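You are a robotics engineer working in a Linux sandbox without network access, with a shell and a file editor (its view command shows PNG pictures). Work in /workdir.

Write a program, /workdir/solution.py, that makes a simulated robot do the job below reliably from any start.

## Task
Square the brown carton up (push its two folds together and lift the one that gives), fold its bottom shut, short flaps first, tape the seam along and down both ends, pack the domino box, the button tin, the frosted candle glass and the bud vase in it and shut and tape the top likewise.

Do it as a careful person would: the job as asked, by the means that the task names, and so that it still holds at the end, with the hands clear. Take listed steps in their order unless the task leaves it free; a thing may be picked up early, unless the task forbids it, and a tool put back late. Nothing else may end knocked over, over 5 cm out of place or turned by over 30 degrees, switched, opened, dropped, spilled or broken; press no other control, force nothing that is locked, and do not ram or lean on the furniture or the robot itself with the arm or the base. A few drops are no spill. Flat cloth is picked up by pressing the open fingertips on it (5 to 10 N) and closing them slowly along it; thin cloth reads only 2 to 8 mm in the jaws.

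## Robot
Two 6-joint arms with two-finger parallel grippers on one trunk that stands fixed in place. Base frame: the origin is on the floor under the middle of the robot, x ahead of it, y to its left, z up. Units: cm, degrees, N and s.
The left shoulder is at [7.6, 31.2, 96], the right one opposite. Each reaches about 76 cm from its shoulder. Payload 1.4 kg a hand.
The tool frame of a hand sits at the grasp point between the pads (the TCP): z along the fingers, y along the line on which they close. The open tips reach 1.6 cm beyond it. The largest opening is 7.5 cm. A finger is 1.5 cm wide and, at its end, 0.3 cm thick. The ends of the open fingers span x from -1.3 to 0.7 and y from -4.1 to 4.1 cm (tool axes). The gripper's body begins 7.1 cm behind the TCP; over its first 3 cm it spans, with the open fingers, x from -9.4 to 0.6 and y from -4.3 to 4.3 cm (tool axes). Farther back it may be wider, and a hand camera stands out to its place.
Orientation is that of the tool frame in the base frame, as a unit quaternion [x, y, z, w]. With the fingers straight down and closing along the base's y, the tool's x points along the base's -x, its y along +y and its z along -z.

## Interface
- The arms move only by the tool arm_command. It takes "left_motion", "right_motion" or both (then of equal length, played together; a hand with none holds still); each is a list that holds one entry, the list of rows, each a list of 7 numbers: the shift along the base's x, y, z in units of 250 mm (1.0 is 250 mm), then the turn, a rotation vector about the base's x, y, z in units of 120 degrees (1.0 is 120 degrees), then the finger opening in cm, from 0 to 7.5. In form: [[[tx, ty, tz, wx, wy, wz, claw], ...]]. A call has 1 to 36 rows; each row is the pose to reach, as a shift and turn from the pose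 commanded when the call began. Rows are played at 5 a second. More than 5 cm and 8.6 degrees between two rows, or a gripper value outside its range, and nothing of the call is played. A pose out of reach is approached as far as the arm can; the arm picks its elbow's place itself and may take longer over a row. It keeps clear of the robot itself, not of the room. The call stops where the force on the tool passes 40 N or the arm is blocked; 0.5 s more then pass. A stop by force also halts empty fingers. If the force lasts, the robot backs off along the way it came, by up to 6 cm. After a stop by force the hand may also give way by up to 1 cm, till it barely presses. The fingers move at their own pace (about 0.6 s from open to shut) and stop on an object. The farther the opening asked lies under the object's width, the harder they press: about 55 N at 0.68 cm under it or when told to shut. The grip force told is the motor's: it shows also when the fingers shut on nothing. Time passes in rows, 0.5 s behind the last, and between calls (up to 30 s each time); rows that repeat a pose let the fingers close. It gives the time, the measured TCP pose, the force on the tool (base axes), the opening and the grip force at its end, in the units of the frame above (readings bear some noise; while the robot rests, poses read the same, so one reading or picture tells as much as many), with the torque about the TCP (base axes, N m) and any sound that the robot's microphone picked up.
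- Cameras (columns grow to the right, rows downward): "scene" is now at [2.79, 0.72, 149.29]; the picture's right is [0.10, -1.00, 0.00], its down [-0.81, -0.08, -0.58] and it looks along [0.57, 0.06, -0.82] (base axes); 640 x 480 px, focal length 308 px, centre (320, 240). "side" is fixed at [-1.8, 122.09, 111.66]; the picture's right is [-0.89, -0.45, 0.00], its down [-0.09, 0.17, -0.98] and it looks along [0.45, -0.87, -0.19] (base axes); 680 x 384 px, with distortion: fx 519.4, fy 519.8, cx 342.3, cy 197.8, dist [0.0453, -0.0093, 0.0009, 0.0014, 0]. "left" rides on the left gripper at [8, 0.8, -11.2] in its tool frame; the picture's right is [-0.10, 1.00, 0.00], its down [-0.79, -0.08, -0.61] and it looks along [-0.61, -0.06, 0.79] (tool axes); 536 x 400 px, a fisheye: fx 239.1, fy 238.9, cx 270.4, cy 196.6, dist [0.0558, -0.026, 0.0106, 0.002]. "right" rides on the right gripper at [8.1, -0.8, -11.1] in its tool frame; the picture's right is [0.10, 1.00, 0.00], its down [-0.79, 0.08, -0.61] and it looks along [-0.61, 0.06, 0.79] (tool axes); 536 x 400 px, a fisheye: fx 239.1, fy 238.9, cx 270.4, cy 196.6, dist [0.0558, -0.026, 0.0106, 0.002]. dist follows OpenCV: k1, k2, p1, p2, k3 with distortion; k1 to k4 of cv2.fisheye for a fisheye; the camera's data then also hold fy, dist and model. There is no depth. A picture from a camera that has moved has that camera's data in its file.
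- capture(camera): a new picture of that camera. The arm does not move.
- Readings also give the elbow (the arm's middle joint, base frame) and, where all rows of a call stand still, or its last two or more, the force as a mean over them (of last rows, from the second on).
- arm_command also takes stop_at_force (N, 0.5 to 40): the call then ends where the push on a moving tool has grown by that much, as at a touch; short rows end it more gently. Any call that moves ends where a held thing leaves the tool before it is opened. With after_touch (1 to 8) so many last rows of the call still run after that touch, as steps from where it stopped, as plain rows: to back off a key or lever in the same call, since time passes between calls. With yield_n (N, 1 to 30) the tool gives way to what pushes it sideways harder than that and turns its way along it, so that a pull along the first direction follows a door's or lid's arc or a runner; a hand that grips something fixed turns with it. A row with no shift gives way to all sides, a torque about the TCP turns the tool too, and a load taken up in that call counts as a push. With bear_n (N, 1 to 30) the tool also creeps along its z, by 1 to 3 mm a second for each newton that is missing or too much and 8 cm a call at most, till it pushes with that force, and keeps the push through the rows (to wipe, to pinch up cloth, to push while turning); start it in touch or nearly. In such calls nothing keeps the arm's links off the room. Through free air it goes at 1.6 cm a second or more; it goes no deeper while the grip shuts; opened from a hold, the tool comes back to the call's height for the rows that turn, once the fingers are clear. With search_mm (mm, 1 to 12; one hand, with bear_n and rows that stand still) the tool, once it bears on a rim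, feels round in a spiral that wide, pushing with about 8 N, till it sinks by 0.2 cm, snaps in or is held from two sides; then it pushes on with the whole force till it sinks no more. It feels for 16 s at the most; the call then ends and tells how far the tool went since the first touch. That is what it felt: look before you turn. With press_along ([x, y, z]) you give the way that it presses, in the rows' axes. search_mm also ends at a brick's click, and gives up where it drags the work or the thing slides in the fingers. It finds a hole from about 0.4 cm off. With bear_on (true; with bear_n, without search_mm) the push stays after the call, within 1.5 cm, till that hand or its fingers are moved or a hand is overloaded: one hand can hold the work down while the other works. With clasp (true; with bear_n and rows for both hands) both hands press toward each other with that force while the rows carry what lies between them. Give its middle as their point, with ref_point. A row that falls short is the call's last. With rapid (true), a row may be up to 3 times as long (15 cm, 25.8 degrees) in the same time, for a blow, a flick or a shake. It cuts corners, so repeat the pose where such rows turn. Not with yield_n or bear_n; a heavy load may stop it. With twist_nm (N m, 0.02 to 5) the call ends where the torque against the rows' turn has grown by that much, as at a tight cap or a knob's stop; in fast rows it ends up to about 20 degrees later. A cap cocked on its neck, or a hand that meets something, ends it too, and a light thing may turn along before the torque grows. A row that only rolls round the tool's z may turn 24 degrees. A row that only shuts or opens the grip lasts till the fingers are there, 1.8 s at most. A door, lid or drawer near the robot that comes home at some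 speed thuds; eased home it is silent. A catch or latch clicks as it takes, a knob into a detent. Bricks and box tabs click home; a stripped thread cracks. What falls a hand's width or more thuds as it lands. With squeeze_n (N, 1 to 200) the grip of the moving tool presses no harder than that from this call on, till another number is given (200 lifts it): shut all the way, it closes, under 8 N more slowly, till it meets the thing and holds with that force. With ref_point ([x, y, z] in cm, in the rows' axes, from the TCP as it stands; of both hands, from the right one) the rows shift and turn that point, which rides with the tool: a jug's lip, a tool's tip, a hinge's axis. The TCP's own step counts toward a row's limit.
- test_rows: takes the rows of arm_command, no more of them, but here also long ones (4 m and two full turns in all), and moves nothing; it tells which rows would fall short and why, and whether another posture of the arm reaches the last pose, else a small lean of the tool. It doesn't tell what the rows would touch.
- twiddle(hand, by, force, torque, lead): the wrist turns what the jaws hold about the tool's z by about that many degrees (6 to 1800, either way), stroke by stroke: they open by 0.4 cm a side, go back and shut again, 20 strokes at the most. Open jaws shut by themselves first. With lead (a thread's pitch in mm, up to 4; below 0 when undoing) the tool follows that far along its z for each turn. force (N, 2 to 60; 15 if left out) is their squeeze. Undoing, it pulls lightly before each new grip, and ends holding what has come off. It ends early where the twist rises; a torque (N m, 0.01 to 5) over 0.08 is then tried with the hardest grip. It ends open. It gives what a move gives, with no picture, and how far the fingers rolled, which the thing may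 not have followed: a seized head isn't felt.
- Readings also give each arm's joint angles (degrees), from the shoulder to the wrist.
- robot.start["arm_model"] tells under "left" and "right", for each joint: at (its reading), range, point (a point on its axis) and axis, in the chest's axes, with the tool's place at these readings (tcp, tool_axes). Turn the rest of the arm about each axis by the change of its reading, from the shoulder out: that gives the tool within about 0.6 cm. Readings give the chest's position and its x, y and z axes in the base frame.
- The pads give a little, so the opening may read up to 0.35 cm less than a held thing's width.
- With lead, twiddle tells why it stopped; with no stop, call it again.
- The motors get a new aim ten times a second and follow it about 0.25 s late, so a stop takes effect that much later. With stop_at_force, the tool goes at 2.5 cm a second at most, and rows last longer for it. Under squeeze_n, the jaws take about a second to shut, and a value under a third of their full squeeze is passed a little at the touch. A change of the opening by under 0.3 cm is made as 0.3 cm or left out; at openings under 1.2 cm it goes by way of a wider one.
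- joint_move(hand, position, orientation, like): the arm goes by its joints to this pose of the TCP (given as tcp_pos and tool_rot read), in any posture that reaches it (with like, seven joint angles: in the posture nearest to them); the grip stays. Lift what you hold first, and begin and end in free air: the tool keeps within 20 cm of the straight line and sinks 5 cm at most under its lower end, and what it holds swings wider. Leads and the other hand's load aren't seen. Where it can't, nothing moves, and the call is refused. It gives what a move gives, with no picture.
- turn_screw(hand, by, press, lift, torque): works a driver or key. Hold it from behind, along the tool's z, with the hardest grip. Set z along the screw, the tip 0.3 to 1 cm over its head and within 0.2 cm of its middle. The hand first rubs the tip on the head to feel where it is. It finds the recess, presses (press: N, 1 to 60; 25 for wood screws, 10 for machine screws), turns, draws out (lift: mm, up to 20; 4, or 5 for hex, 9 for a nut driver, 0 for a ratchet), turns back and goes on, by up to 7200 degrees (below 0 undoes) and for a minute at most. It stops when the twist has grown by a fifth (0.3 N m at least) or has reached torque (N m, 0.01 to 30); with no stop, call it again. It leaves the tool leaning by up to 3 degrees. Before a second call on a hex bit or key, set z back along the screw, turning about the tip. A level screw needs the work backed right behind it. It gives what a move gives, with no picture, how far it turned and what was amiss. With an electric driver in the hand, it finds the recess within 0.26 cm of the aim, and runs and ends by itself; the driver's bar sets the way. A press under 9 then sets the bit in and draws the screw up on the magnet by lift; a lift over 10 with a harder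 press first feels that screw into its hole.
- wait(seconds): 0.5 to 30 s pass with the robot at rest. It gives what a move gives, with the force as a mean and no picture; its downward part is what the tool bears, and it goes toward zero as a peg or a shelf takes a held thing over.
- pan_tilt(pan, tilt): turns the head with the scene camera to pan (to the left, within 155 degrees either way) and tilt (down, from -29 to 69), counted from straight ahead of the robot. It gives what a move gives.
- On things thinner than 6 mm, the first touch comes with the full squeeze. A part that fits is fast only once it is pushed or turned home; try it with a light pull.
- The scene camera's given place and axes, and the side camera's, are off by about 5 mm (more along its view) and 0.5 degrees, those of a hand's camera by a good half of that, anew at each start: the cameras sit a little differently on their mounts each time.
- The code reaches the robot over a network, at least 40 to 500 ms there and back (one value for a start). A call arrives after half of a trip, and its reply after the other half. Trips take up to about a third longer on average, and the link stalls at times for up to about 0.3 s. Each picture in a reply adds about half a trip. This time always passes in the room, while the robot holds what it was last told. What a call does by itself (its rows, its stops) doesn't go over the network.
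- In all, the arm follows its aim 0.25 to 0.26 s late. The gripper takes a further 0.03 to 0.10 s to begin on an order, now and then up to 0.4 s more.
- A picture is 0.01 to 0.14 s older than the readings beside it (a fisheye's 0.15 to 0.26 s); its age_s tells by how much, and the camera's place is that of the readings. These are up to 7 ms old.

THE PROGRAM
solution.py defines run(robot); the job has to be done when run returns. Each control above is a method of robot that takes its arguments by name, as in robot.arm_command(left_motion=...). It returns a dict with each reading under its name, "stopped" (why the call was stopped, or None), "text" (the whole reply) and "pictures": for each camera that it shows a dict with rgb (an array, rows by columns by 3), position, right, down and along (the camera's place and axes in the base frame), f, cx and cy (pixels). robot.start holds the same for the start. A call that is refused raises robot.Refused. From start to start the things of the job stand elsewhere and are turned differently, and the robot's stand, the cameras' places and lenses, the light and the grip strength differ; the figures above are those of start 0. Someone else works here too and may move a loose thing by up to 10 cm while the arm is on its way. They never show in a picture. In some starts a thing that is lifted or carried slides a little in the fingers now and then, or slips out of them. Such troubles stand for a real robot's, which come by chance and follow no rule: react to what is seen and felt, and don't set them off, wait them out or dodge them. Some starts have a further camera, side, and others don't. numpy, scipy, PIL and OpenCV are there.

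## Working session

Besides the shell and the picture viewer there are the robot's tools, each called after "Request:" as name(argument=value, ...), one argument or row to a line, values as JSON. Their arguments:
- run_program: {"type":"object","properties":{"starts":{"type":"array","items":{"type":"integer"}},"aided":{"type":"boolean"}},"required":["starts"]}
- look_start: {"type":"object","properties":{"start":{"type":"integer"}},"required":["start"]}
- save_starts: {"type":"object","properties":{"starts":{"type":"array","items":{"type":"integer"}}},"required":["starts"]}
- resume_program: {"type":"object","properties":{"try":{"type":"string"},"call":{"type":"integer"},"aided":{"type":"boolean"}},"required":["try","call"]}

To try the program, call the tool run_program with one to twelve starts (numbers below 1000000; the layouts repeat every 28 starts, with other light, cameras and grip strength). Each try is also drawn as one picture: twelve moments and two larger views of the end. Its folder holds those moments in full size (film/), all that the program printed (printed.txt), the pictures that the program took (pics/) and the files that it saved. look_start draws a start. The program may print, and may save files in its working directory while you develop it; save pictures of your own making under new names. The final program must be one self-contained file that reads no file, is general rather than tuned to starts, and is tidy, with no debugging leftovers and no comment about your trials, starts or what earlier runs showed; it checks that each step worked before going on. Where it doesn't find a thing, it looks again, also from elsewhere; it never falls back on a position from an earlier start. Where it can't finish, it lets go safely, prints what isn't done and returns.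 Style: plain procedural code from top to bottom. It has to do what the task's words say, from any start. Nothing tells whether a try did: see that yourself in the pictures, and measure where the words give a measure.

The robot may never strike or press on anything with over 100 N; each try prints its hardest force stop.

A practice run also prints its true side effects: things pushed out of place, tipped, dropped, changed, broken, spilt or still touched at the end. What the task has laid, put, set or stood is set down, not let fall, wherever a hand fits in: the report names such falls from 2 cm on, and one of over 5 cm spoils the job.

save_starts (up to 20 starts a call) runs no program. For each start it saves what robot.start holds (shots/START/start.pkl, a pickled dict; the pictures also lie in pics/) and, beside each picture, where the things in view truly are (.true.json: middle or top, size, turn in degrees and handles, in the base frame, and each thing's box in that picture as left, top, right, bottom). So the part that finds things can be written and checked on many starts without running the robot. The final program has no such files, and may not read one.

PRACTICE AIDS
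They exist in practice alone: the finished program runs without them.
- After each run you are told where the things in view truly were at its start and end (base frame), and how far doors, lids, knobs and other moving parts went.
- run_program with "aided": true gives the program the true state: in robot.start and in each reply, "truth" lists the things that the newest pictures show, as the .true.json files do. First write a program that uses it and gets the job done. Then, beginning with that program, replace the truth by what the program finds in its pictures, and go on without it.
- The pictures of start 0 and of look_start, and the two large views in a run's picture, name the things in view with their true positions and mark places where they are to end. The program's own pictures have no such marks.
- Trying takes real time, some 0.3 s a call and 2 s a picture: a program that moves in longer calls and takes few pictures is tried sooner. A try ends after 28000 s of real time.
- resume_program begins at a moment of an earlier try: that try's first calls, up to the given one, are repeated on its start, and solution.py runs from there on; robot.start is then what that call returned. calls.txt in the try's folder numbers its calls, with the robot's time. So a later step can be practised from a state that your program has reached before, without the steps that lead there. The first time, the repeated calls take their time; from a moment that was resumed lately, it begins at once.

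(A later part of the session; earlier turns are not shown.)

Request:
run_program(
  starts=[10,15,9,21,13,26],
  aided=true,
)

```text
start 10: the program ran to its end; ended at 1377 s after 653 calls; force stops 0; side effects: none; picture: runs/113_start10/film.png
truly, at the start (base frame, cm): brown carton middle [50.0, -5.0, 74.2], turned -105.0 degrees; domino box middle [69.4, 21.9, 75.7], turned 158.0 degrees; brown carton inside top [45.7, -3.9, 81.8], turned -105.0 degrees; button tin middle [70.5, 1.9, 75.7], turned -127.0 degrees; frosted candle glass middle [61.6, -31.9, 77.2], turned -142.0 degrees; bud vase middle [71.4, -8.1, 77.6], turned 104.0 degrees; brown carton back bottom flap middle [37.6, -17.3, 75.1], turned to 0.0 degrees (shut 90.0, open 0.0); brown carton right bottom flap middle [37.1, -20.7, 74.4], turned to -0.0 degrees (shut 90.0, open 0.0); brown carton back wall middle [46.2, -19.5, 75.1], turned to 178.0 degrees (shut 90.0, open 0.0); short shaker middle [42.5, 35.0, 76.7], turned -101.0 degrees; brown carton front bottom flap middle [41.5, -2.8, 74.2], turned to 0.0 degrees (shut 90.0, open 0.0); brown carton back top flap middle [54.8, -21.8, 75.1], turned to 0.0 degrees (shut 90.0, open 0.0); brown carton left bottom flap middle [42.7, 0.5, 74.8], turned to 0.0 degrees (shut 90.0, open 0.0); brown carton left wall middle [50.9, -1.6, 74.8], turned to 2.0 degrees (shut 90.0, open 0.0); tall shaker middle [46.5, 21.0, 78.7], turned -81.0 degrees; brown carton front top flap middle [58.6, -7.3, 74.2], turned to 0.0 degrees (shut 90.0, open 0.0)
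truly, at the end (base frame, cm): brown carton middle [42.8, -7.4, 79.2], turned 166.0 degrees; domino box middle [44.8, 3.9, 76.4], turned 171.0 degrees; brown carton inside top [44.6, 0.1, 74.8], turned 166.0 degrees; button tin middle [44.6, -3.5, 76.3], turned 173.0 degrees; frosted candle glass middle [36.5, -0.7, 77.9], turned -18.0 degrees; bud vase middle [37.3, 7.0, 78.3], turned -152.0 degrees; short shaker middle [42.5, 35.0, 76.7], turned -101.0 degrees; tall shaker middle [46.5, 21.0, 78.7], turned -81.0 degrees; red tape gun middle [56.7, -47.1, 76.9], turned 6.0 degrees
truly, parts that move: brown carton back bottom flap turns from 90 (shut) to 0 (open) degrees: 0 at the start, -11.2 to 90.4 on the way, 90 at the end; brown carton right bottom flap turns from 90 (shut) to 0 (open) degrees: -0 at the start, -0 to 157.2 on the way, 89.8 at the end; brown carton back wall turns from 90 (shut) to 0 (open) degrees: 178 at the start, 50 to 178 on the way, 92.6 at the end; brown carton front bottom flap turns from 90 (shut) to 0 (open) degrees: 0 at the start, -2.4 to 90.3 on the way, 90 at the end; brown carton back top flap turns from 90 (shut) to 0 (open) degrees: 0 at the start, -2.5 to 90.3 on the way, 90.3 at the end; brown carton left bottom flap turns from 90 (shut) to 0 (open) degrees: 0 at the start, 0 to 167.7 on the way, 89.7 at the end; brown carton left wall turns from 90 (shut) to 0 (open) degrees: 2 at the start, 2 to 130 on the way, 87.4 at the end; brown carton front top flap turns from 90 (shut) to 0 (open) degrees: 0 at the start, -11.5 to 90.3 on the way, 90.3 at the end
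open_carton t=203: a flap was missed
seal t=553: the roller has left the seam

start 15: the program ran to its end; ended at 1204 s after 640 calls; force stops 0; side effects: none; picture: runs/113_start15/film.png
truly, at the start (base frame, cm): brown carton middle [39.5, 5.5, 74.2], turned -90.0 degrees; domino box middle [47.0, 43.0, 75.7], turned 43.0 degrees; brown carton inside top [35.0, 5.5, 81.8], turned -90.0 degrees; button tin middle [58.7, 15.3, 75.7], turned 113.0 degrees; frosted candle glass middle [57.9, -3.8, 77.2], turned -149.0 degrees; bud vase middle [46.5, -23.7, 77.6], turned -178.0 degrees; tall shaker middle [36.5, 26.0, 78.7], turned -81.0 degrees; brown carton back bottom flap middle [30.6, -9.5, 75.1], turned to 0.0 degrees (shut 90.0, open 0.0); brown carton back wall middle [39.5, -9.5, 75.1], turned to 178.0 degrees (shut 90.0, open 0.0); brown carton left bottom flap middle [31.0, 9.0, 74.8], turned to 0.0 degrees (shut 90.0, open 0.0); brown carton left wall middle [39.5, 9.0, 74.8], turned to 2.0 degrees (shut 90.0, open 0.0); brown carton front bottom flap middle [30.6, 5.5, 74.2], turned to 0.0 degrees (shut 90.0, open 0.0); short shaker middle [32.5, 40.0, 76.7], turned -101.0 degrees; brown carton back top flap middle [48.4, -9.5, 75.1], turned to 0.0 degrees (shut 90.0, open 0.0); brown carton left top flap middle [48.0, 9.0, 74.8], turned to 0.0 degrees (shut 90.0, open 0.0); brown carton front top flap middle [48.4, 5.5, 74.2], turned to 0.0 degrees (shut 90.0, open 0.0)
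truly, at the end (base frame, cm): brown carton middle [42.3, -5.3, 79.2], turned 173.0 degrees; domino box middle [43.9, 6.3, 76.4], turned -10.0 degrees; brown carton inside top [43.2, 2.3, 74.8], turned 173.0 degrees; button tin middle [43.5, -0.4, 76.3], turned 171.0 degrees; frosted candle glass middle [35.0, -0.6, 77.9], turned -53.0 degrees; bud vase middle [35.1, 7.8, 78.3], turned -144.0 degrees; short shaker middle [32.5, 40.0, 76.7], turned -101.0 degrees; tall shaker middle [36.5, 26.0, 78.7], turned -81.0 degrees; red tape gun middle [44.6, -40.5, 76.9], turned 11.0 degrees; brown carton back wall middle [43.8, 9.9, 79.2], turned to 90.9 degrees (shut 90.0, open 0.0); brown carton back top flap middle [43.4, 6.2, 84.3], turned to 90.3 degrees (shut 90.0, open 0.0)
truly, parts that move: brown carton back bottom flap turns from 90 (shut) to 0 (open) degrees: 0 at the start, -2.9 to 90.4 on the way, 90 at the end; brown carton back wall turns from 90 (shut) to 0 (open) degrees: 178 at the start, 49.8 to 178 on the way, 90.9 at the end; brown carton left bottom flap turns from 90 (shut) to 0 (open) degrees: 0 at the start, -1.1 to 166.5 on the way, 89.7 at the end; brown carton left wall turns from 90 (shut) to 0 (open) degrees: 2 at the start, 2 to 130.2 on the way, 89.1 at the end; brown carton front bottom flap turns from 90 (shut) to 0 (open) degrees: 0 at the start, -7.7 to 90.4 on the way, 90 at the end; brown carton back top flap turns from 90 (shut) to 0 (open) degrees: 0 at the start, -0.8 to 90.3 on the way, 90.3 at the end; brown carton left top flap turns from 90 (shut) to 0 (open) degrees: 0 at the start, -5.6 to 160.6 on the way, 90 at the end; brown carton front top flap turns from 90 (shut) to 0 (open) degrees: 0 at the start, -10.3 to 90.3 on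 the way, 90.3 at the end
make_room t=103: the frosted candle glass is not where it was
make_room t=118: the frosted candle glass is not where it was
seal t=1153: the roller has left the seam

start 9: the program ran to its end; ended at 1027 s after 566 calls; force stops 0; side effects: none; picture: runs/113_start9/film.png
truly, at the start (base frame, cm): domino box middle [63.1, 34.8, 75.7], turned -136.0 degrees; brown carton inside top [39.5, 4.7, 81.8], turned -82.0 degrees; button tin middle [67.3, 9.0, 75.7], turned 12.0 degrees; frosted candle glass middle [65.8, -6.9, 77.2], turned 120.0 degrees; bud vase middle [49.0, -24.7, 77.6], turned -51.0 degrees; brown carton back bottom flap middle [37.1, -10.8, 75.1], turned to 0.0 degrees (shut 90.0, open 0.0); tall shaker middle [41.5, 26.0, 78.7], turned -81.0 degrees; brown carton left bottom flap middle [35.0, 7.6, 74.8], turned to 0.0 degrees (shut 90.0, open 0.0); brown carton front bottom flap middle [35.1, 4.1, 74.2], turned to 0.0 degrees (shut 90.0, open 0.0); brown carton back wall middle [45.9, -9.6, 75.1], turned to 178.0 degrees (shut 90.0, open 0.0); brown carton left wall middle [43.4, 8.8, 74.8], turned to 2.0 degrees (shut 90.0, open 0.0); brown carton left top flap middle [51.8, 9.9, 74.8], turned to 0.0 degrees (shut 90.0, open 0.0); short shaker middle [37.5, 40.0, 76.7], turned -101.0 degrees; brown carton back top flap middle [54.7, -8.3, 75.1], turned to 0.0 degrees (shut 90.0, open 0.0); brown carton front top flap middle [52.7, 6.5, 74.2], turned to 0.0 degrees (shut 90.0, open 0.0); red tape gun middle [49.9, -40.8, 76.9], turned 6.0 degrees
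truly, at the end (base frame, cm): brown carton middle [42.2, -5.0, 79.2], turned 167.0 degrees; domino box middle [45.1, 5.9, 76.4], turned 169.0 degrees; brown carton inside top [43.9, 2.5, 74.8], turned 167.0 degrees; button tin middle [42.8, -0.3, 76.4], turned -15.0 degrees; frosted candle glass middle [36.1, 1.4, 77.9], turned -117.0 degrees; bud vase middle [36.7, 9.4, 78.3], turned 34.0 degrees; short shaker middle [37.5, 40.0, 76.7], turned -101.0 degrees; tall shaker middle [41.5, 26.0, 78.7], turned -81.0 degrees; red tape gun middle [49.4, -40.5, 76.9], turned 6.0 degrees; brown carton back top flap middle [44.3, 6.4, 84.3], turned to 90.3 degrees (shut 90.0, open 0.0); brown carton right top flap middle [36.5, 4.3, 83.9], turned to 90.0 degrees (shut 90.0, open 0.0); brown carton back wall middle [45.1, 10.1, 79.2], turned to 91.8 degrees (shut 90.0, open 0.0)
truly, parts that move: brown carton back bottom flap turns from 90 (shut) to 0 (open) degrees: 0 at the start, -6.6 to 90.4 on the way, 90 at the end; brown carton left bottom flap turns from 90 (shut) to 0 (open) degrees: 0 at the start, 0 to 171.2 on the way, 89.7 at the end; brown carton front bottom flap turns from 90 (shut) to 0 (open) degrees: 0 at the start, -6.6 to 90.4 on the way, 90 at the end; brown carton back wall turns from 90 (shut) to 0 (open) degrees: 178 at the start, 52.2 to 178 on the way, 91.8 at the end; brown carton left wall turns from 90 (shut) to 0 (open) degrees: 2 at the start, 2 to 127.8 on the way, 88.2 at the end; brown carton left top flap turns from 90 (shut) to 0 (open) degrees: 0 at the start, -5.7 to 170.8 on the way, 90.1 at the end; brown carton back top flap turns from 90 (shut) to 0 (open) degrees: 0 at the start, -1.6 to 90.3 on the way, 90.3 at the end; brown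 carton front top flap turns from 90 (shut) to 0 (open) degrees: 0 at the start, -5.4 to 90.3 on the way, 90.3 at the end

start 21: the program ran to its end; ended at 681 s after 304 calls; force stops 0; side effects: none; picture: runs/113_start21/film.png
truly, at the start (base frame, cm): brown carton middle [34.5, 5.5, 74.2], turned -84.0 degrees; domino box middle [38.8, 24.7, 75.7], turned 98.0 degrees; brown carton inside top [30.1, 5.0, 81.8], turned -84.0 degrees; button tin middle [56.6, -3.7, 75.7], turned 161.0 degrees; frosted candle glass middle [59.2, -23.2, 77.2], turned 133.0 degrees; bud vase middle [29.1, -25.7, 77.6], turned -125.0 degrees; brown carton left wall middle [34.1, 8.9, 74.8], turned to 2.0 degrees (shut 90.0, open 0.0); brown carton left bottom flap middle [25.7, 8.0, 74.8], turned to 0.0 degrees (shut 90.0, open 0.0); tall shaker middle [31.5, 26.0, 78.7], turned -81.0 degrees; brown carton left top flap middle [42.6, 9.9, 74.8], turned to 0.0 degrees (shut 90.0, open 0.0); brown carton front bottom flap middle [25.7, 4.5, 74.2], turned to 0.0 degrees (shut 90.0, open 0.0); brown carton front top flap middle [43.3, 6.4, 74.2], turned to 0.0 degrees (shut 90.0, open 0.0); brown carton back bottom flap middle [27.3, -10.4, 75.1], turned to 0.0 degrees (shut 90.0, open 0.0); brown carton back wall middle [36.1, -9.5, 75.1], turned to 178.0 degrees (shut 90.0, open 0.0); brown carton back top flap middle [44.9, -8.5, 75.1], turned to 0.0 degrees (shut 90.0, open 0.0); short shaker middle [27.5, 40.0, 76.7], turned -101.0 degrees
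truly, at the end (base frame, cm): brown carton middle [34.9, -2.5, 86.6], turned -89.0 degrees; domino box middle [46.8, 33.9, 75.7], turned -172.0 degrees; brown carton inside top [42.6, -2.4, 91.1], turned -89.0 degrees; button tin middle [54.9, 45.7, 75.7], turned -159.0 degrees; frosted candle glass middle [63.7, -25.8, 77.2], turned 142.0 degrees; bud vase middle [68.0, -34.4, 77.6], turned 141.0 degrees; short shaker middle [27.5, 40.0, 76.7], turned -101.0 degrees; tall shaker middle [31.5, 26.0, 78.7], turned -81.0 degrees; red tape gun middle [40.4, -41.7, 76.9], turned 7.0 degrees; brown carton right bottom flap middle [42.7, -14.3, 95.1], turned to -0.0 degrees (shut 90.0, open 0.0); brown carton right wall middle [42.7, -14.3, 86.6], turned to 84.5 degrees (shut 90.0, open 0.0); brown carton left bottom flap middle [42.2, 5.5, 94.2], turned to 41.5 degrees (shut 90.0, open 0.0); brown carton left wall middle [42.4, 8.0, 86.6], turned to 84.5 degrees (shut 90.0, open 0.0); brown carton front bottom flap middle [34.8, -2.5, 95.5], turned to -1.6 degrees (shut 90.0, open 0.0); brown carton right top flap middle [42.7, -14.3, 78.2], turned to 0.2 degrees (shut 90.0, open 0.0); brown carton left top flap middle [42.4, 8.1, 78.2], turned to -1.2 degrees (shut 90.0, open 0.0)
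truly, parts that move: brown carton left wall turns from 90 (shut) to 0 (open) degrees: 2 at the start, 2 to 128.6 on the way, 84.5 at the end; brown carton left bottom flap turns from 90 (shut) to 0 (open) degrees: 0 at the start, -1.7 to 70.9 on the way, 41.5 at the end; brown carton left top flap turns from 90 (shut) to 0 (open) degrees: 0 at the start, -1.4 to 0 on the way, -1.2 at the end; brown carton front bottom flap turns from 90 (shut) to 0 (open) degrees: 0 at the start, -3.1 to 2.9 on the way, -1.6 at the end; brown carton front top flap turns from 90 (shut) to 0 (open) degrees: 0 at the start, 0 to 2.7 on the way, 0.6 at the end; brown carton back bottom flap turns from 90 (shut) to 0 (open) degrees: 0 at the start, -6.7 to 2.6 on the way, -4.1 at the end; brown carton back wall turns from 90 (shut) to 0 (open) degrees: 178 at the start, 51.4 to 178 on the way, 95.5 at the end; brown carton back top flap turns from 90 (shut) to 0 (open) degrees: 0 at the start, -0.2 to 6 on the way, 0.3 at the end
open_carton t=309: a flap is stuck
open_carton t=337: a flap was missed
open_carton t=366: a flap was missed
open_carton t=394: a flap was missed
open_carton t=422: a flap was missed
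open_carton t=451: a flap was missed
open_carton t=480: a flap was missed
open_carton t=508: a flap was missed
open_carton t=537: a flap was missed
open_carton t=565: a flap was missed
open_carton t=593: a flap was missed
open_carton t=622: a flap was missed
open_carton t=650: a flap was missed
GAVE UP open_carton

start 13: the program ran to its end; ended at 1112 s after 559 calls; force stops 0; side effects: none; picture: runs/113_start13/film.png
truly, at the start (base frame, cm): brown carton middle [49.2, -6.9, 74.2], turned -101.0 degrees; domino box middle [63.2, 26.3, 75.7], turned -28.0 degrees; brown carton inside top [44.8, -6.1, 81.8], turned -101.0 degrees; button tin middle [68.8, 7.1, 75.7], turned -26.0 degrees; frosted candle glass middle [69.7, -9.1, 77.2], turned -125.0 degrees; bud vase middle [68.3, -19.2, 77.6], turned 23.0 degrees; brown carton back bottom flap middle [37.7, -20.0, 75.1], turned to 0.0 degrees (shut 90.0, open 0.0); brown carton front bottom flap middle [40.5, -5.2, 74.2], turned to 0.0 degrees (shut 90.0, open 0.0); brown carton right bottom flap middle [37.4, -23.5, 74.4], turned to -0.0 degrees (shut 90.0, open 0.0); brown carton left bottom flap middle [41.5, -1.9, 74.8], turned to 0.0 degrees (shut 90.0, open 0.0); brown carton back wall middle [46.4, -21.6, 75.1], turned to 178.0 degrees (shut 90.0, open 0.0); tall shaker middle [46.5, 21.0, 78.7], turned -81.0 degrees; brown carton left wall middle [49.9, -3.5, 74.8], turned to 2.0 degrees (shut 90.0, open 0.0); short shaker middle [42.5, 35.0, 76.7], turned -101.0 degrees; brown carton back top flap middle [55.1, -23.3, 75.1], turned to 0.0 degrees (shut 90.0, open 0.0); brown carton front top flap middle [57.9, -8.6, 74.2], turned to 0.0 degrees (shut 90.0, open 0.0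)
truly, at the end (base frame, cm): brown carton middle [44.5, -6.1, 79.2], turned 165.0 degrees; domino box middle [46.8, 5.5, 76.4], turned -12.0 degrees; brown carton inside top [46.5, 1.3, 74.8], turned 165.0 degrees; button tin middle [45.2, -1.5, 76.2], turned -14.0 degrees; frosted candle glass middle [38.6, 0.1, 77.9], turned 20.0 degrees; bud vase middle [39.3, 7.9, 78.3], turned 143.0 degrees; short shaker middle [42.5, 35.0, 76.7], turned -101.0 degrees; tall shaker middle [46.5, 21.0, 78.7], turned -81.0 degrees; red tape gun middle [53.6, -45.0, 76.9], turned 9.0 degrees
truly, parts that move: brown carton back bottom flap turns from 90 (shut) to 0 (open) degrees: 0 at the start, -7 to 90.6 on the way, 90 at the end; brown carton front bottom flap turns from 90 (shut) to 0 (open) degrees: 0 at the start, -7.3 to 90.7 on the way, 90 at the end; brown carton right bottom flap turns from 90 (shut) to 0 (open) degrees: -0 at the start, -0 to 167.6 on the way, 89.7 at the end; brown carton left bottom flap turns from 90 (shut) to 0 (open) degrees: 0 at the start, -0.8 to 170.5 on the way, 89.7 at the end; brown carton back wall turns from 90 (shut) to 0 (open) degrees: 178 at the start, 56.1 to 178 on the way, 90.8 at the end; brown carton left wall turns from 90 (shut) to 0 (open) degrees: 2 at the start, 2 to 123.9 on the way, 89.2 at the end; brown carton back top flap turns from 90 (shut) to 0 (open) degrees: 0 at the start, -1.7 to 90.3 on the way, 90.3 at the end; brown carton front top flap turns from 90 (shut) to 0 (open) degrees: 0 at the start, -9 to 90.4 on the way, 90.2 at the end
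open_carton t=192: a pose was out of reach
turn_over t=598: stopped in row 5 (left hand): the held thing left the tool; the comman

start 26: the program ran to its end; ended at 1010 s after 466 calls; force stops 0; side effects: none; picture: runs/113_start26/film.png
truly, at the start (base frame, cm): domino box middle [60.6, 24.4, 75.7], turned 113.0 degrees; brown carton inside top [35.5, 2.1, 81.8], turned -73.0 degrees; button tin middle [66.3, 4.5, 75.7], turned 160.0 degrees; frosted candle glass middle [43.1, -25.7, 77.2], turned 138.0 degrees; bud vase middle [65.0, -12.4, 77.6], turned -91.0 degrees; brown carton left bottom flap middle [30.6, 4.3, 74.8], turned to 0.0 degrees (shut 90.0, open 0.0); brown carton back bottom flap middle [35.7, -13.5, 75.1], turned to 0.0 degrees (shut 90.0, open 0.0); brown carton front bottom flap middle [31.2, 0.8, 74.2], turned to 0.0 degrees (shut 90.0, open 0.0); brown carton left wall middle [38.7, 6.8, 74.8], turned to 2.0 degrees (shut 90.0, open 0.0); tall shaker middle [41.5, 26.0, 78.7], turned -81.0 degrees; brown carton back wall middle [44.2, -10.9, 75.1], turned to 178.0 degrees (shut 90.0, open 0.0); brown carton left top flap middle [46.8, 9.3, 74.8], turned to 0.0 degrees (shut 90.0, open 0.0); brown carton front top flap middle [48.2, 6.1, 74.2], turned to 0.0 degrees (shut 90.0, open 0.0); brown carton back top flap middle [52.7, -8.2, 75.1], turned to 0.0 degrees (shut 90.0, open 0.0); short shaker middle [37.5, 40.0, 76.7], turned -101.0 degrees
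truly, at the end (base frame, cm): brown carton middle [41.2, -10.2, 86.6], turned -16.0 degrees; domino box middle [59.2, 37.1, 75.7], turned -172.0 degrees; brown carton inside top [43.3, -2.8, 91.1], turned -16.0 degrees; button tin middle [50.0, 45.6, 75.7], turned 175.0 degrees; frosted candle glass middle [66.7, -23.0, 77.2], turned -172.0 degrees; bud vase middle [65.0, -12.4, 77.6], turned -91.0 degrees; short shaker middle [37.5, 40.0, 76.7], turned -101.0 degrees; tall shaker middle [41.5, 26.0, 78.7], turned -81.0 degrees; red tape gun middle [49.8, -41.0, 76.9], turned 6.0 degrees; brown carton front bottom flap middle [42.0, -7.6, 94.4], turned to 46.2 degrees (shut 90.0, open 0.0); brown carton back bottom flap middle [45.4, 2.2, 94.8], turned to 36.8 degrees (shut 90.0, open 0.0); brown carton left bottom flap middle [36.5, -1.0, 91.0], turned to 95.0 degrees (shut 90.0, open 0.0); brown carton front top flap middle [41.2, -10.1, 77.8], turned to 1.2 degrees (shut 90.0, open 0.0); brown carton back wall middle [46.0, 4.4, 86.6], turned to 92.6 degrees (shut 90.0, open 0.0); brown carton right bottom flap middle [50.8, -4.8, 91.1], turned to 93.3 degrees (shut 90.0, open 0.0)
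truly, parts that move: brown carton left bottom flap turns from 90 (shut) to 0 (open) degrees: 0 at the start, -0.2 to 170.3 on the way, 95 at the end; brown carton back bottom flap turns from 90 (shut) to 0 (open) degrees: 0 at the start, -5.7 to 70.3 on the way, 36.8 at the end; brown carton front bottom flap turns from 90 (shut) to 0 (open) degrees: 0 at the start, -6.6 to 90.4 on the way, 46.2 at the end; brown carton left wall turns from 90 (shut) to 0 (open) degrees: 2 at the start, 2 to 127.1 on the way, 87.4 at the end; brown carton back wall turns from 90 (shut) to 0 (open) degrees: 178 at the start, 52.9 to 178 on the way, 92.6 at the end; brown carton left top flap turns from 90 (shut) to 0 (open) degrees: 0 at the start, -1.4 to 0 on the way, -1.1 at the end; brown carton front top flap turns from 90 (shut) to 0 (open) degrees: 0 at the start, -1 to 5.4 on the way, 1.2 at the end; brown carton back top flap turns from 90 (shut) to 0 (open) degrees: 0 at the start, -1.8 to 4.8 on the way, 1.2 at the end
prepare t=131: the button tin is not where it was
seal t=486: the flaps do not lie shut
seal t=555: the flaps do not lie shut
seal t=625: the flaps do not lie shut
seal t=782: the tape does not stick to the far end
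seal t=867: the flaps do not lie shut
seal t=956: the flaps do not lie shut
GAVE UP seal
```

```bash
cd /workdir && ls && wc -l src/* && ls runs | tail -12 && grep -v '^#' runs/113_start21/log.txt | cut -c1-220 | head -120
```

```text
build.py
cross.py
dev
dry.py
dryjob.py
e1.py
e2.py
e3.py
e4.py
e_tmp.py
ed.py
ev.py
fitset.py
flap.py
hv.py
last.sh
lay.py
leaf.pkl
lg
mk.sh
mont.py
ns.py
packed.py
pics
py
q.py
roll.py
runs
rv.py
seeall.py
shots
slide.py
solution.py
src
src_100
src_102
src_105
src_107
src_112
stages.py
start0
t.py
t1.py
t10.py
t11.py
t12.py
t1b.py
t1c.py
t2.py
t3.py
t4.py
t5.py
t6.py
t7.py
t8.py
t9.py
tl.py
v
vw.py
zv.py
  179 src/10_kin.py
  147 src/20_motion.py
   41 src/30_world.py
  353 src/32_vision.py
  106 src/35_hands.py
  253 src/40_carton.py
   61 src/42_turn.py
  158 src/45_tape.py
  181 src/50_things.py
  252 src/60_job.py
 1731 total
112_start1
112_start10
112_start15
112_start19
112_start2
112_start9
113_start10
113_start13
113_start15
113_start21
113_start26
113_start9
MARK 1 survey  0 t=0
flat 1.0 0.4 22.2
    look box [0.2, 1.1] 0; tin [0.8, 0.6] 5; vase [0.2, 0.1]; glass [0.8, 0.3]; tall [0.3, 1.0] -2; short [0.1, 1.4] 0; gun [0.6, 0.0] 1
{'flat': array([43.5, -7.5, 74. ]), 'folding': array([42. , -3.5]), 'packing': array([43. , -3.5]), 'bottom': (array([47.2, -3.5]), np.float64(72.5)), 'top': (array([43.1,  2. ]), 78.0)}
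calibrate (array([0.5, 0.8]), np.float64(0.9220169201717051)) (array([0.6, 0.2]), np.float64(0.8856697103866467))
    look box [-0.2, 0.7] 0; tin [0.3, 0.2] 2; vase [-0.3, -0.3]; glass [0.4, -0.1]; tall [-0.1, 0.6] 2; short [-0.4, 0.9] -0; gun [0.2, -0.4] 1
(array([ 37.1, -46.8]), 5) (array([ 36. , -44.6]), 26)
MARK 2 move_gun gun aside 8 t=18
    look box [-0.2, 0.7] -0; tin [0.3, 0.3] 4; vase [-0.3, -0.3]; glass [0.4, -0.1]; tall [-0.1, 0.6] 2; short [-0.4, 0.9] 0; gun [0.1, -0.5] 1
hand sees tape gun 6.8 [0.  0.7 0. ] 0.0 [-0.1  0.7  0. ]
width tape gun 21.7
    red tape gun c=[39.9, -41.0, 76.9] y=8.0 t=0
MARK 2 move_gun gun aside 21 t=40
    look box [-0.2, 0.7] 0; tin [0.3, 0.3] 4; vase [-0.3, -0.3]; glass [0.4, -0.1]; tall [-0.1, 0.6] 2; short [-0.4, 0.9] 0; gun [0.1, -0.4] 2
MARK 3 make_room  22 t=40
    see 11102/1.00 (1) [35.1 -2.  74.3] turn 6.6 shear -88.7 flaps [0.0, 0.0, 0.0, 0.0] ERR [-0.2 -0.  -0.3] 0.7 max 0.5
     wall 2.0 bot - 0 - -0
    look box [-0.2, 0.7] 0; tin [0.3, 0.3] 4; vase [-0.3, -0.3]; glass [0.4, -0.1]; tall [-0.1, 0.6] 2; short [-0.4, 0.9] 1; gun [0.1, -0.4] 2
plan domino box ('left', (180, 0, 3.5, 0, 0), (array([46., 34.]), np.float64(-174.28940686250036)))
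hand sees domino box 5.6 [ 0.5 -1.8  0. ] -4.5 [ 0.5 -1.5  0.6]
width domino box 49.0
    domino box c=[39.2, 24.9, 75.7] y=101.0 t=0
MARK 3 make_room  38 t=74
    see 11101/1.00 (1) [35.  -1.9 74.3] turn 6.4 shear -88.7 flaps [0.0, 0.0, 0.0, 0.0] ERR [-0.3  0.1 -0.3] 0.5 max 0.5
     wall 2.0 bot - 0 - -0
    look box [0.0, 1.0] 1; tin [0.3, 0.3] 4; vase [-0.3, -0.3]; glass [0.4, -0.2]; tall [-0.2, 0.7] -1; short [-0.4, 0.9] 1; gun [0.1, -0.4] 2
plan button tin ('left', (0, 42, 0, 0, 0), (array([55., 46.]), np.float64(18.08344538304866)))
hand sees button tin 8.1 [ 1.  -1.9  0. ] -6.0 [-0.2 -1.4  0.7]
width button tin 51.8
    button tin c=[56.8, -3.2, 75.7] y=168.0 t=0
MARK 3 make_room  54 t=108
    see 11102/1.00 (1) [35.  -1.9 74.3] turn 6.4 shear -88.7 flaps [0.0, 0.0, 0.0, 0.0] ERR [-0.3  0.1 -0.3] 0.5 max 0.5
     wall 2.0 bot - 0 - -0
    look box [0.0, 1.0] 1; tin [0.1, 1.4] 3; vase [-0.3, -0.3]; glass [0.4, -0.2]; tall [-0.2, 0.7] -1; short [-0.4, 0.9] 1; gun [0.1, -0.4] 2
plan bud vase ('right', (90, 35, 0, 0, 0), (array([ 67., -35.]), np.float64(-94.6858998395027)))
hand sees bud vase 7.1 [0.1 0.6 0. ] 0.0 [0.1 0.2 0.3]
width bud vase 29.0
    bud vase c=[29.1, -25.6, 77.6] y=-125.0 t=0
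MARK 3 make_room  70 t=142
    see 11101/1.00 (1) [35.  -1.9 74.3] turn 6.4 shear -88.7 flaps [0.0, 0.0, 0.0, 0.0] ERR [-0.3  0.1 -0.3] 0.5 max 0.5
     wall 2.0 bot - 0 - -0
    look box [0.0, 1.0] 1; tin [0.0, 1.3] 3; vase [0.7, -0.4]; glass [0.4, -0.2]; tall [-0.2, 0.7] -1; short [-0.4, 0.9] 1; gun [0.1, -0.4] 2
plan frosted candle glass ('right', (-30, 35, 0, 0, 0), (array([ 64., -26.]), np.float64(8.945186229037564)))
hand sees frosted candle glass 8.5 [-0.4  0.4  0. ] 0.0 [-0.1  0.3 -0.3]
width frosted candle glass 51.4
    frosted candle glass c=[59.4, -22.9, 77.2] y=133.0 t=0
MARK 3 make_room  86 t=173
    see 11103/1.00 (1) [35.  -1.9 74.3] turn 6.4 shear -88.7 flaps [0.0, 0.0, 0.0, 0.0] ERR [-0.3  0.1 -0.3] 0.7 max 0.5
     wall 2.0 bot - 0 - -
    look box [0.0, 1.0] 1; tin [0.0, 1.3] 4; vase [0.7, -0.4]; glass [0.5, -0.1]; tall [-0.2, 0.7] -1; short [-0.4, 0.9] 1; gun [0.1, -0.4] 2
MARK 4 place_flat  88 t=173
    see 11101/1.00 (1) [35.  -1.9 74.3] turn 6.4 shear -88.7 flaps [0.0, 0.0, 0.0, 0.0] ERR [-0.3  0.1 -0.3] 0.7 max 0.5
     wall 2.0 bot - 0 - -
MARK 4 place_flat  100 t=196
    see 9436/1.00 9436/1.00 (2) [43.  -7.4 74.3] turn -0.4 shear -88.7 flaps [0.0, 0.0, 0.0, 0.0] ERR [ 0.  -0.1 -0.3] 0.9 max 0.5
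     wall 2.0 bot - 0 - - [43.  -7.4 74.7] 89.2
MARK 5 prepare domino box 101 t=196
    look box [0.0, 1.0] 1; tin [0.0, 1.3] 5; vase [0.8, -0.5]; glass [0.4, -0.1]; tall [-0.2, 0.7] -1; short [-0.4, 0.9] 1; gun [0.1, -0.4] 2
MARK 6 prepare button tin 102 t=196
    look box [0.0, 1.0] 1; tin [0.0, 1.3] 5; vase [0.8, -0.5]; glass [0.4, -0.1]; tall [-0.2, 0.7] -1; short [-0.4, 0.9] 1; gun [0.1, -0.4] 2
MARK 7 prepare bud vase 103 t=196
    look box [0.0, 1.0] 1; tin [0.0, 1.3] 5; vase [0.8, -0.5]; glass [0.4, -0.1]; tall [-0.2, 0.7] -1; short [-0.4, 0.9] 1; gun [0.1, -0.4] 2
MARK 8 prepare frosted candle glass 104 t=196
    look box [0.0, 1.0] 1; tin [0.0, 1.3] 5; vase [0.8, -0.5]; glass [0.5, -0.2]; tall [-0.2, 0.7] -1; short [-0.4, 0.9] 1; gun [0.1, -0.4] 2
MARK 9 make_room  105 t=196
    see 9435/1.00 (1) [43.  -7.4 74.3] turn -0.4 shear -88.7 flaps [0.0, 0.0, 0.0, 0.0] ERR [ 0.  -0.1 -0.3] 0.9 max 0.5
     wall 2.0 bot - 0 - - [43.  -7.4 74.7] 89.2
    look box [0.0, 1.0] 1; tin [0.0, 1.3] 5; vase [0.8, -0.5]; glass [0.5, -0.2]; tall [-0.2, 0.7] -1; short [-0.4, 0.9] 1; gun [0.1, -0.4] 2
MARK 10 open_carton  107 t=196
    see 9432/1.00 (1) [43.  -7.4 74.3] turn -0.4 shear -88.7 flaps [0.0, 0.0, 0.0, 0.0] ERR [ 0.  -0.1 -0.3] 0.9 max 0.5
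     wall 2.0 bot - 0 - - [43.  -7.4 74.7] 89.2
    see 9434/1.00 (1) [43.  -7.4 74.3] turn -0.4 shear -88.7 flaps [0.0, 0.0, 0.0, 0.0] ERR [ 0.  -0.1 -0.3] 0.9 max 0.5
     wall 2.0 bot - 0 - - [43.  -7.4 74.7] 89.2
     wall 25.1 bot 0 0 0 - [42.7 -4.7 77.6] -89.6
     wall 87.2 bot 0 0 0 - [42.5  1.5 82.1] 66.8
     wall 32.6 bot 0 0 0 - [42.9 -4.5 78.4] -89.1
MARK 10 open_carton  118 t=226
    see 10398/1.00 8742/0.31 (2) [42.6 -4.4 78.4] turn 1.1 shear -56.5 flaps [0.0, 0.0, 0.0, 0.0] ERR [-0.2  0.1  0.3] 0.1 max 0.7
     wall 30.8 bot - 0 0 -0 [42.9 -4.5 78.2] -89.1
     wall 31.1 bot 0 -0 0 -0 [43.5 -4.5 78.2] -87.8
     wall 29.8 bot 0 -6 0 -0 [44.1 -4.  83.9] -70.8
     wall 29.6 bot 0 -7 0 -0 [44.1 -4.  83.9] -70.8
     wall 41.6 bot 0 -5 0 -0 [40.2 -4.9 87.3] -46.6
     wall 41.6 bot 0 2 0 -0 [41.1 -4.4 86.9] -46.6
     wall 38.2 bot 0 1 -2 -0 [41.5 -4.  86.8] -49.8
     wall 45.5 bot -2 -1 -1 -0 [41.8 -2.  87. ] -43.1
     wall 46.9 bot -3 -2 -1 -0 [41.6 -2.  87. ] -41.3
     wall 128.6 bot 1 2 -1 -0 [42.5 -1.6 86.8] 41.0
     wall 82.3 bot 3 -1 -1 -0 [41.7 -0.7 87.1] -4.5
     wall 77.7 bot 1 -3 -1 -0 [41.6 -0.2 87. ] -9.0
MARK bent 133 t=265
     wall 91.3 bot 1 -4 2 -0 [41.8 -2.8 86.8] 3.7
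     wall 90.9 bot 1 -5 17 -0 [41.8 -2.8 86.8] 3.3
     wall 90.4 bot 1 -5 28 -0 [41.9 -2.9 86.8] 3.0
     wall 90.0 bot 1 -5 37 -0 [41.9 -2.9 86.8] 2.2
     wall 89.9 bot 1 -6 45 -0 [42.  -3.  86.7] 2.2
     wall 81.8 bot -0 -6 20 -0 [42.  -2.  86.7] -5.6
     wall 86.3 bot -0 -3 30 -0 [42.2 -2.5 86.7] -1.9
    push 24.7 2.4 5.7 0.0
     wall 89.2 bot -0 -3 33 -0 [42.2 -3.  86.7] 1.1
    push 29.9 3.3 5.7 0.0
     wall 89.3 bot -0 -3 35 -0 [42.3 -3.  86.7] 1.1
    push 33.0 4.4 5.7 0.0
     wall 88.5 bot -0 -4 46 -0 [42.4 -3.  86.7] 0.4
    push 42.4 4.8 5.6 0.0
     wall 88.5 bot -0 -4 46 -0 [42.4 -3.  86.7] 0.4
    push 44.1 6.1 5.6 0.0
     wall 87.6 bot -0 -4 53 -0 [42.4 -3.1 86.6] -1.1
    push 51.9 6.7 5.7 0.0
     wall 87.6 bot -0 -4 56 -0 [42.5 -3.2 86.7] -1.5
    push 54.4 7.9 5.6 0.0
     wall 87.2 bot -0 -4 60 -0 [42.5 -3.2 86.6] -1.9
    push 58.0 9.0 5.7 0.0
     wall 86.9 bot -0 -4 62 -0 [42.5 -3.3 86.6] -2.2
    push 59.9 10.3 5.6 0.0
     wall 86.9 bot -1 -4 66 -0 [42.6 -3.3 86.6] -3.0
    push 63.2 11.4 5.6 0.0
     wall 86.9 bot -1 -4 68 -0 [42.7 -3.3 86.7] -3.0
    push 64.4 12.8 5.6 0.0
     wall 86.9 bot -1 -4 70 -0 [42.6 -3.2 86.6] -3.4
```

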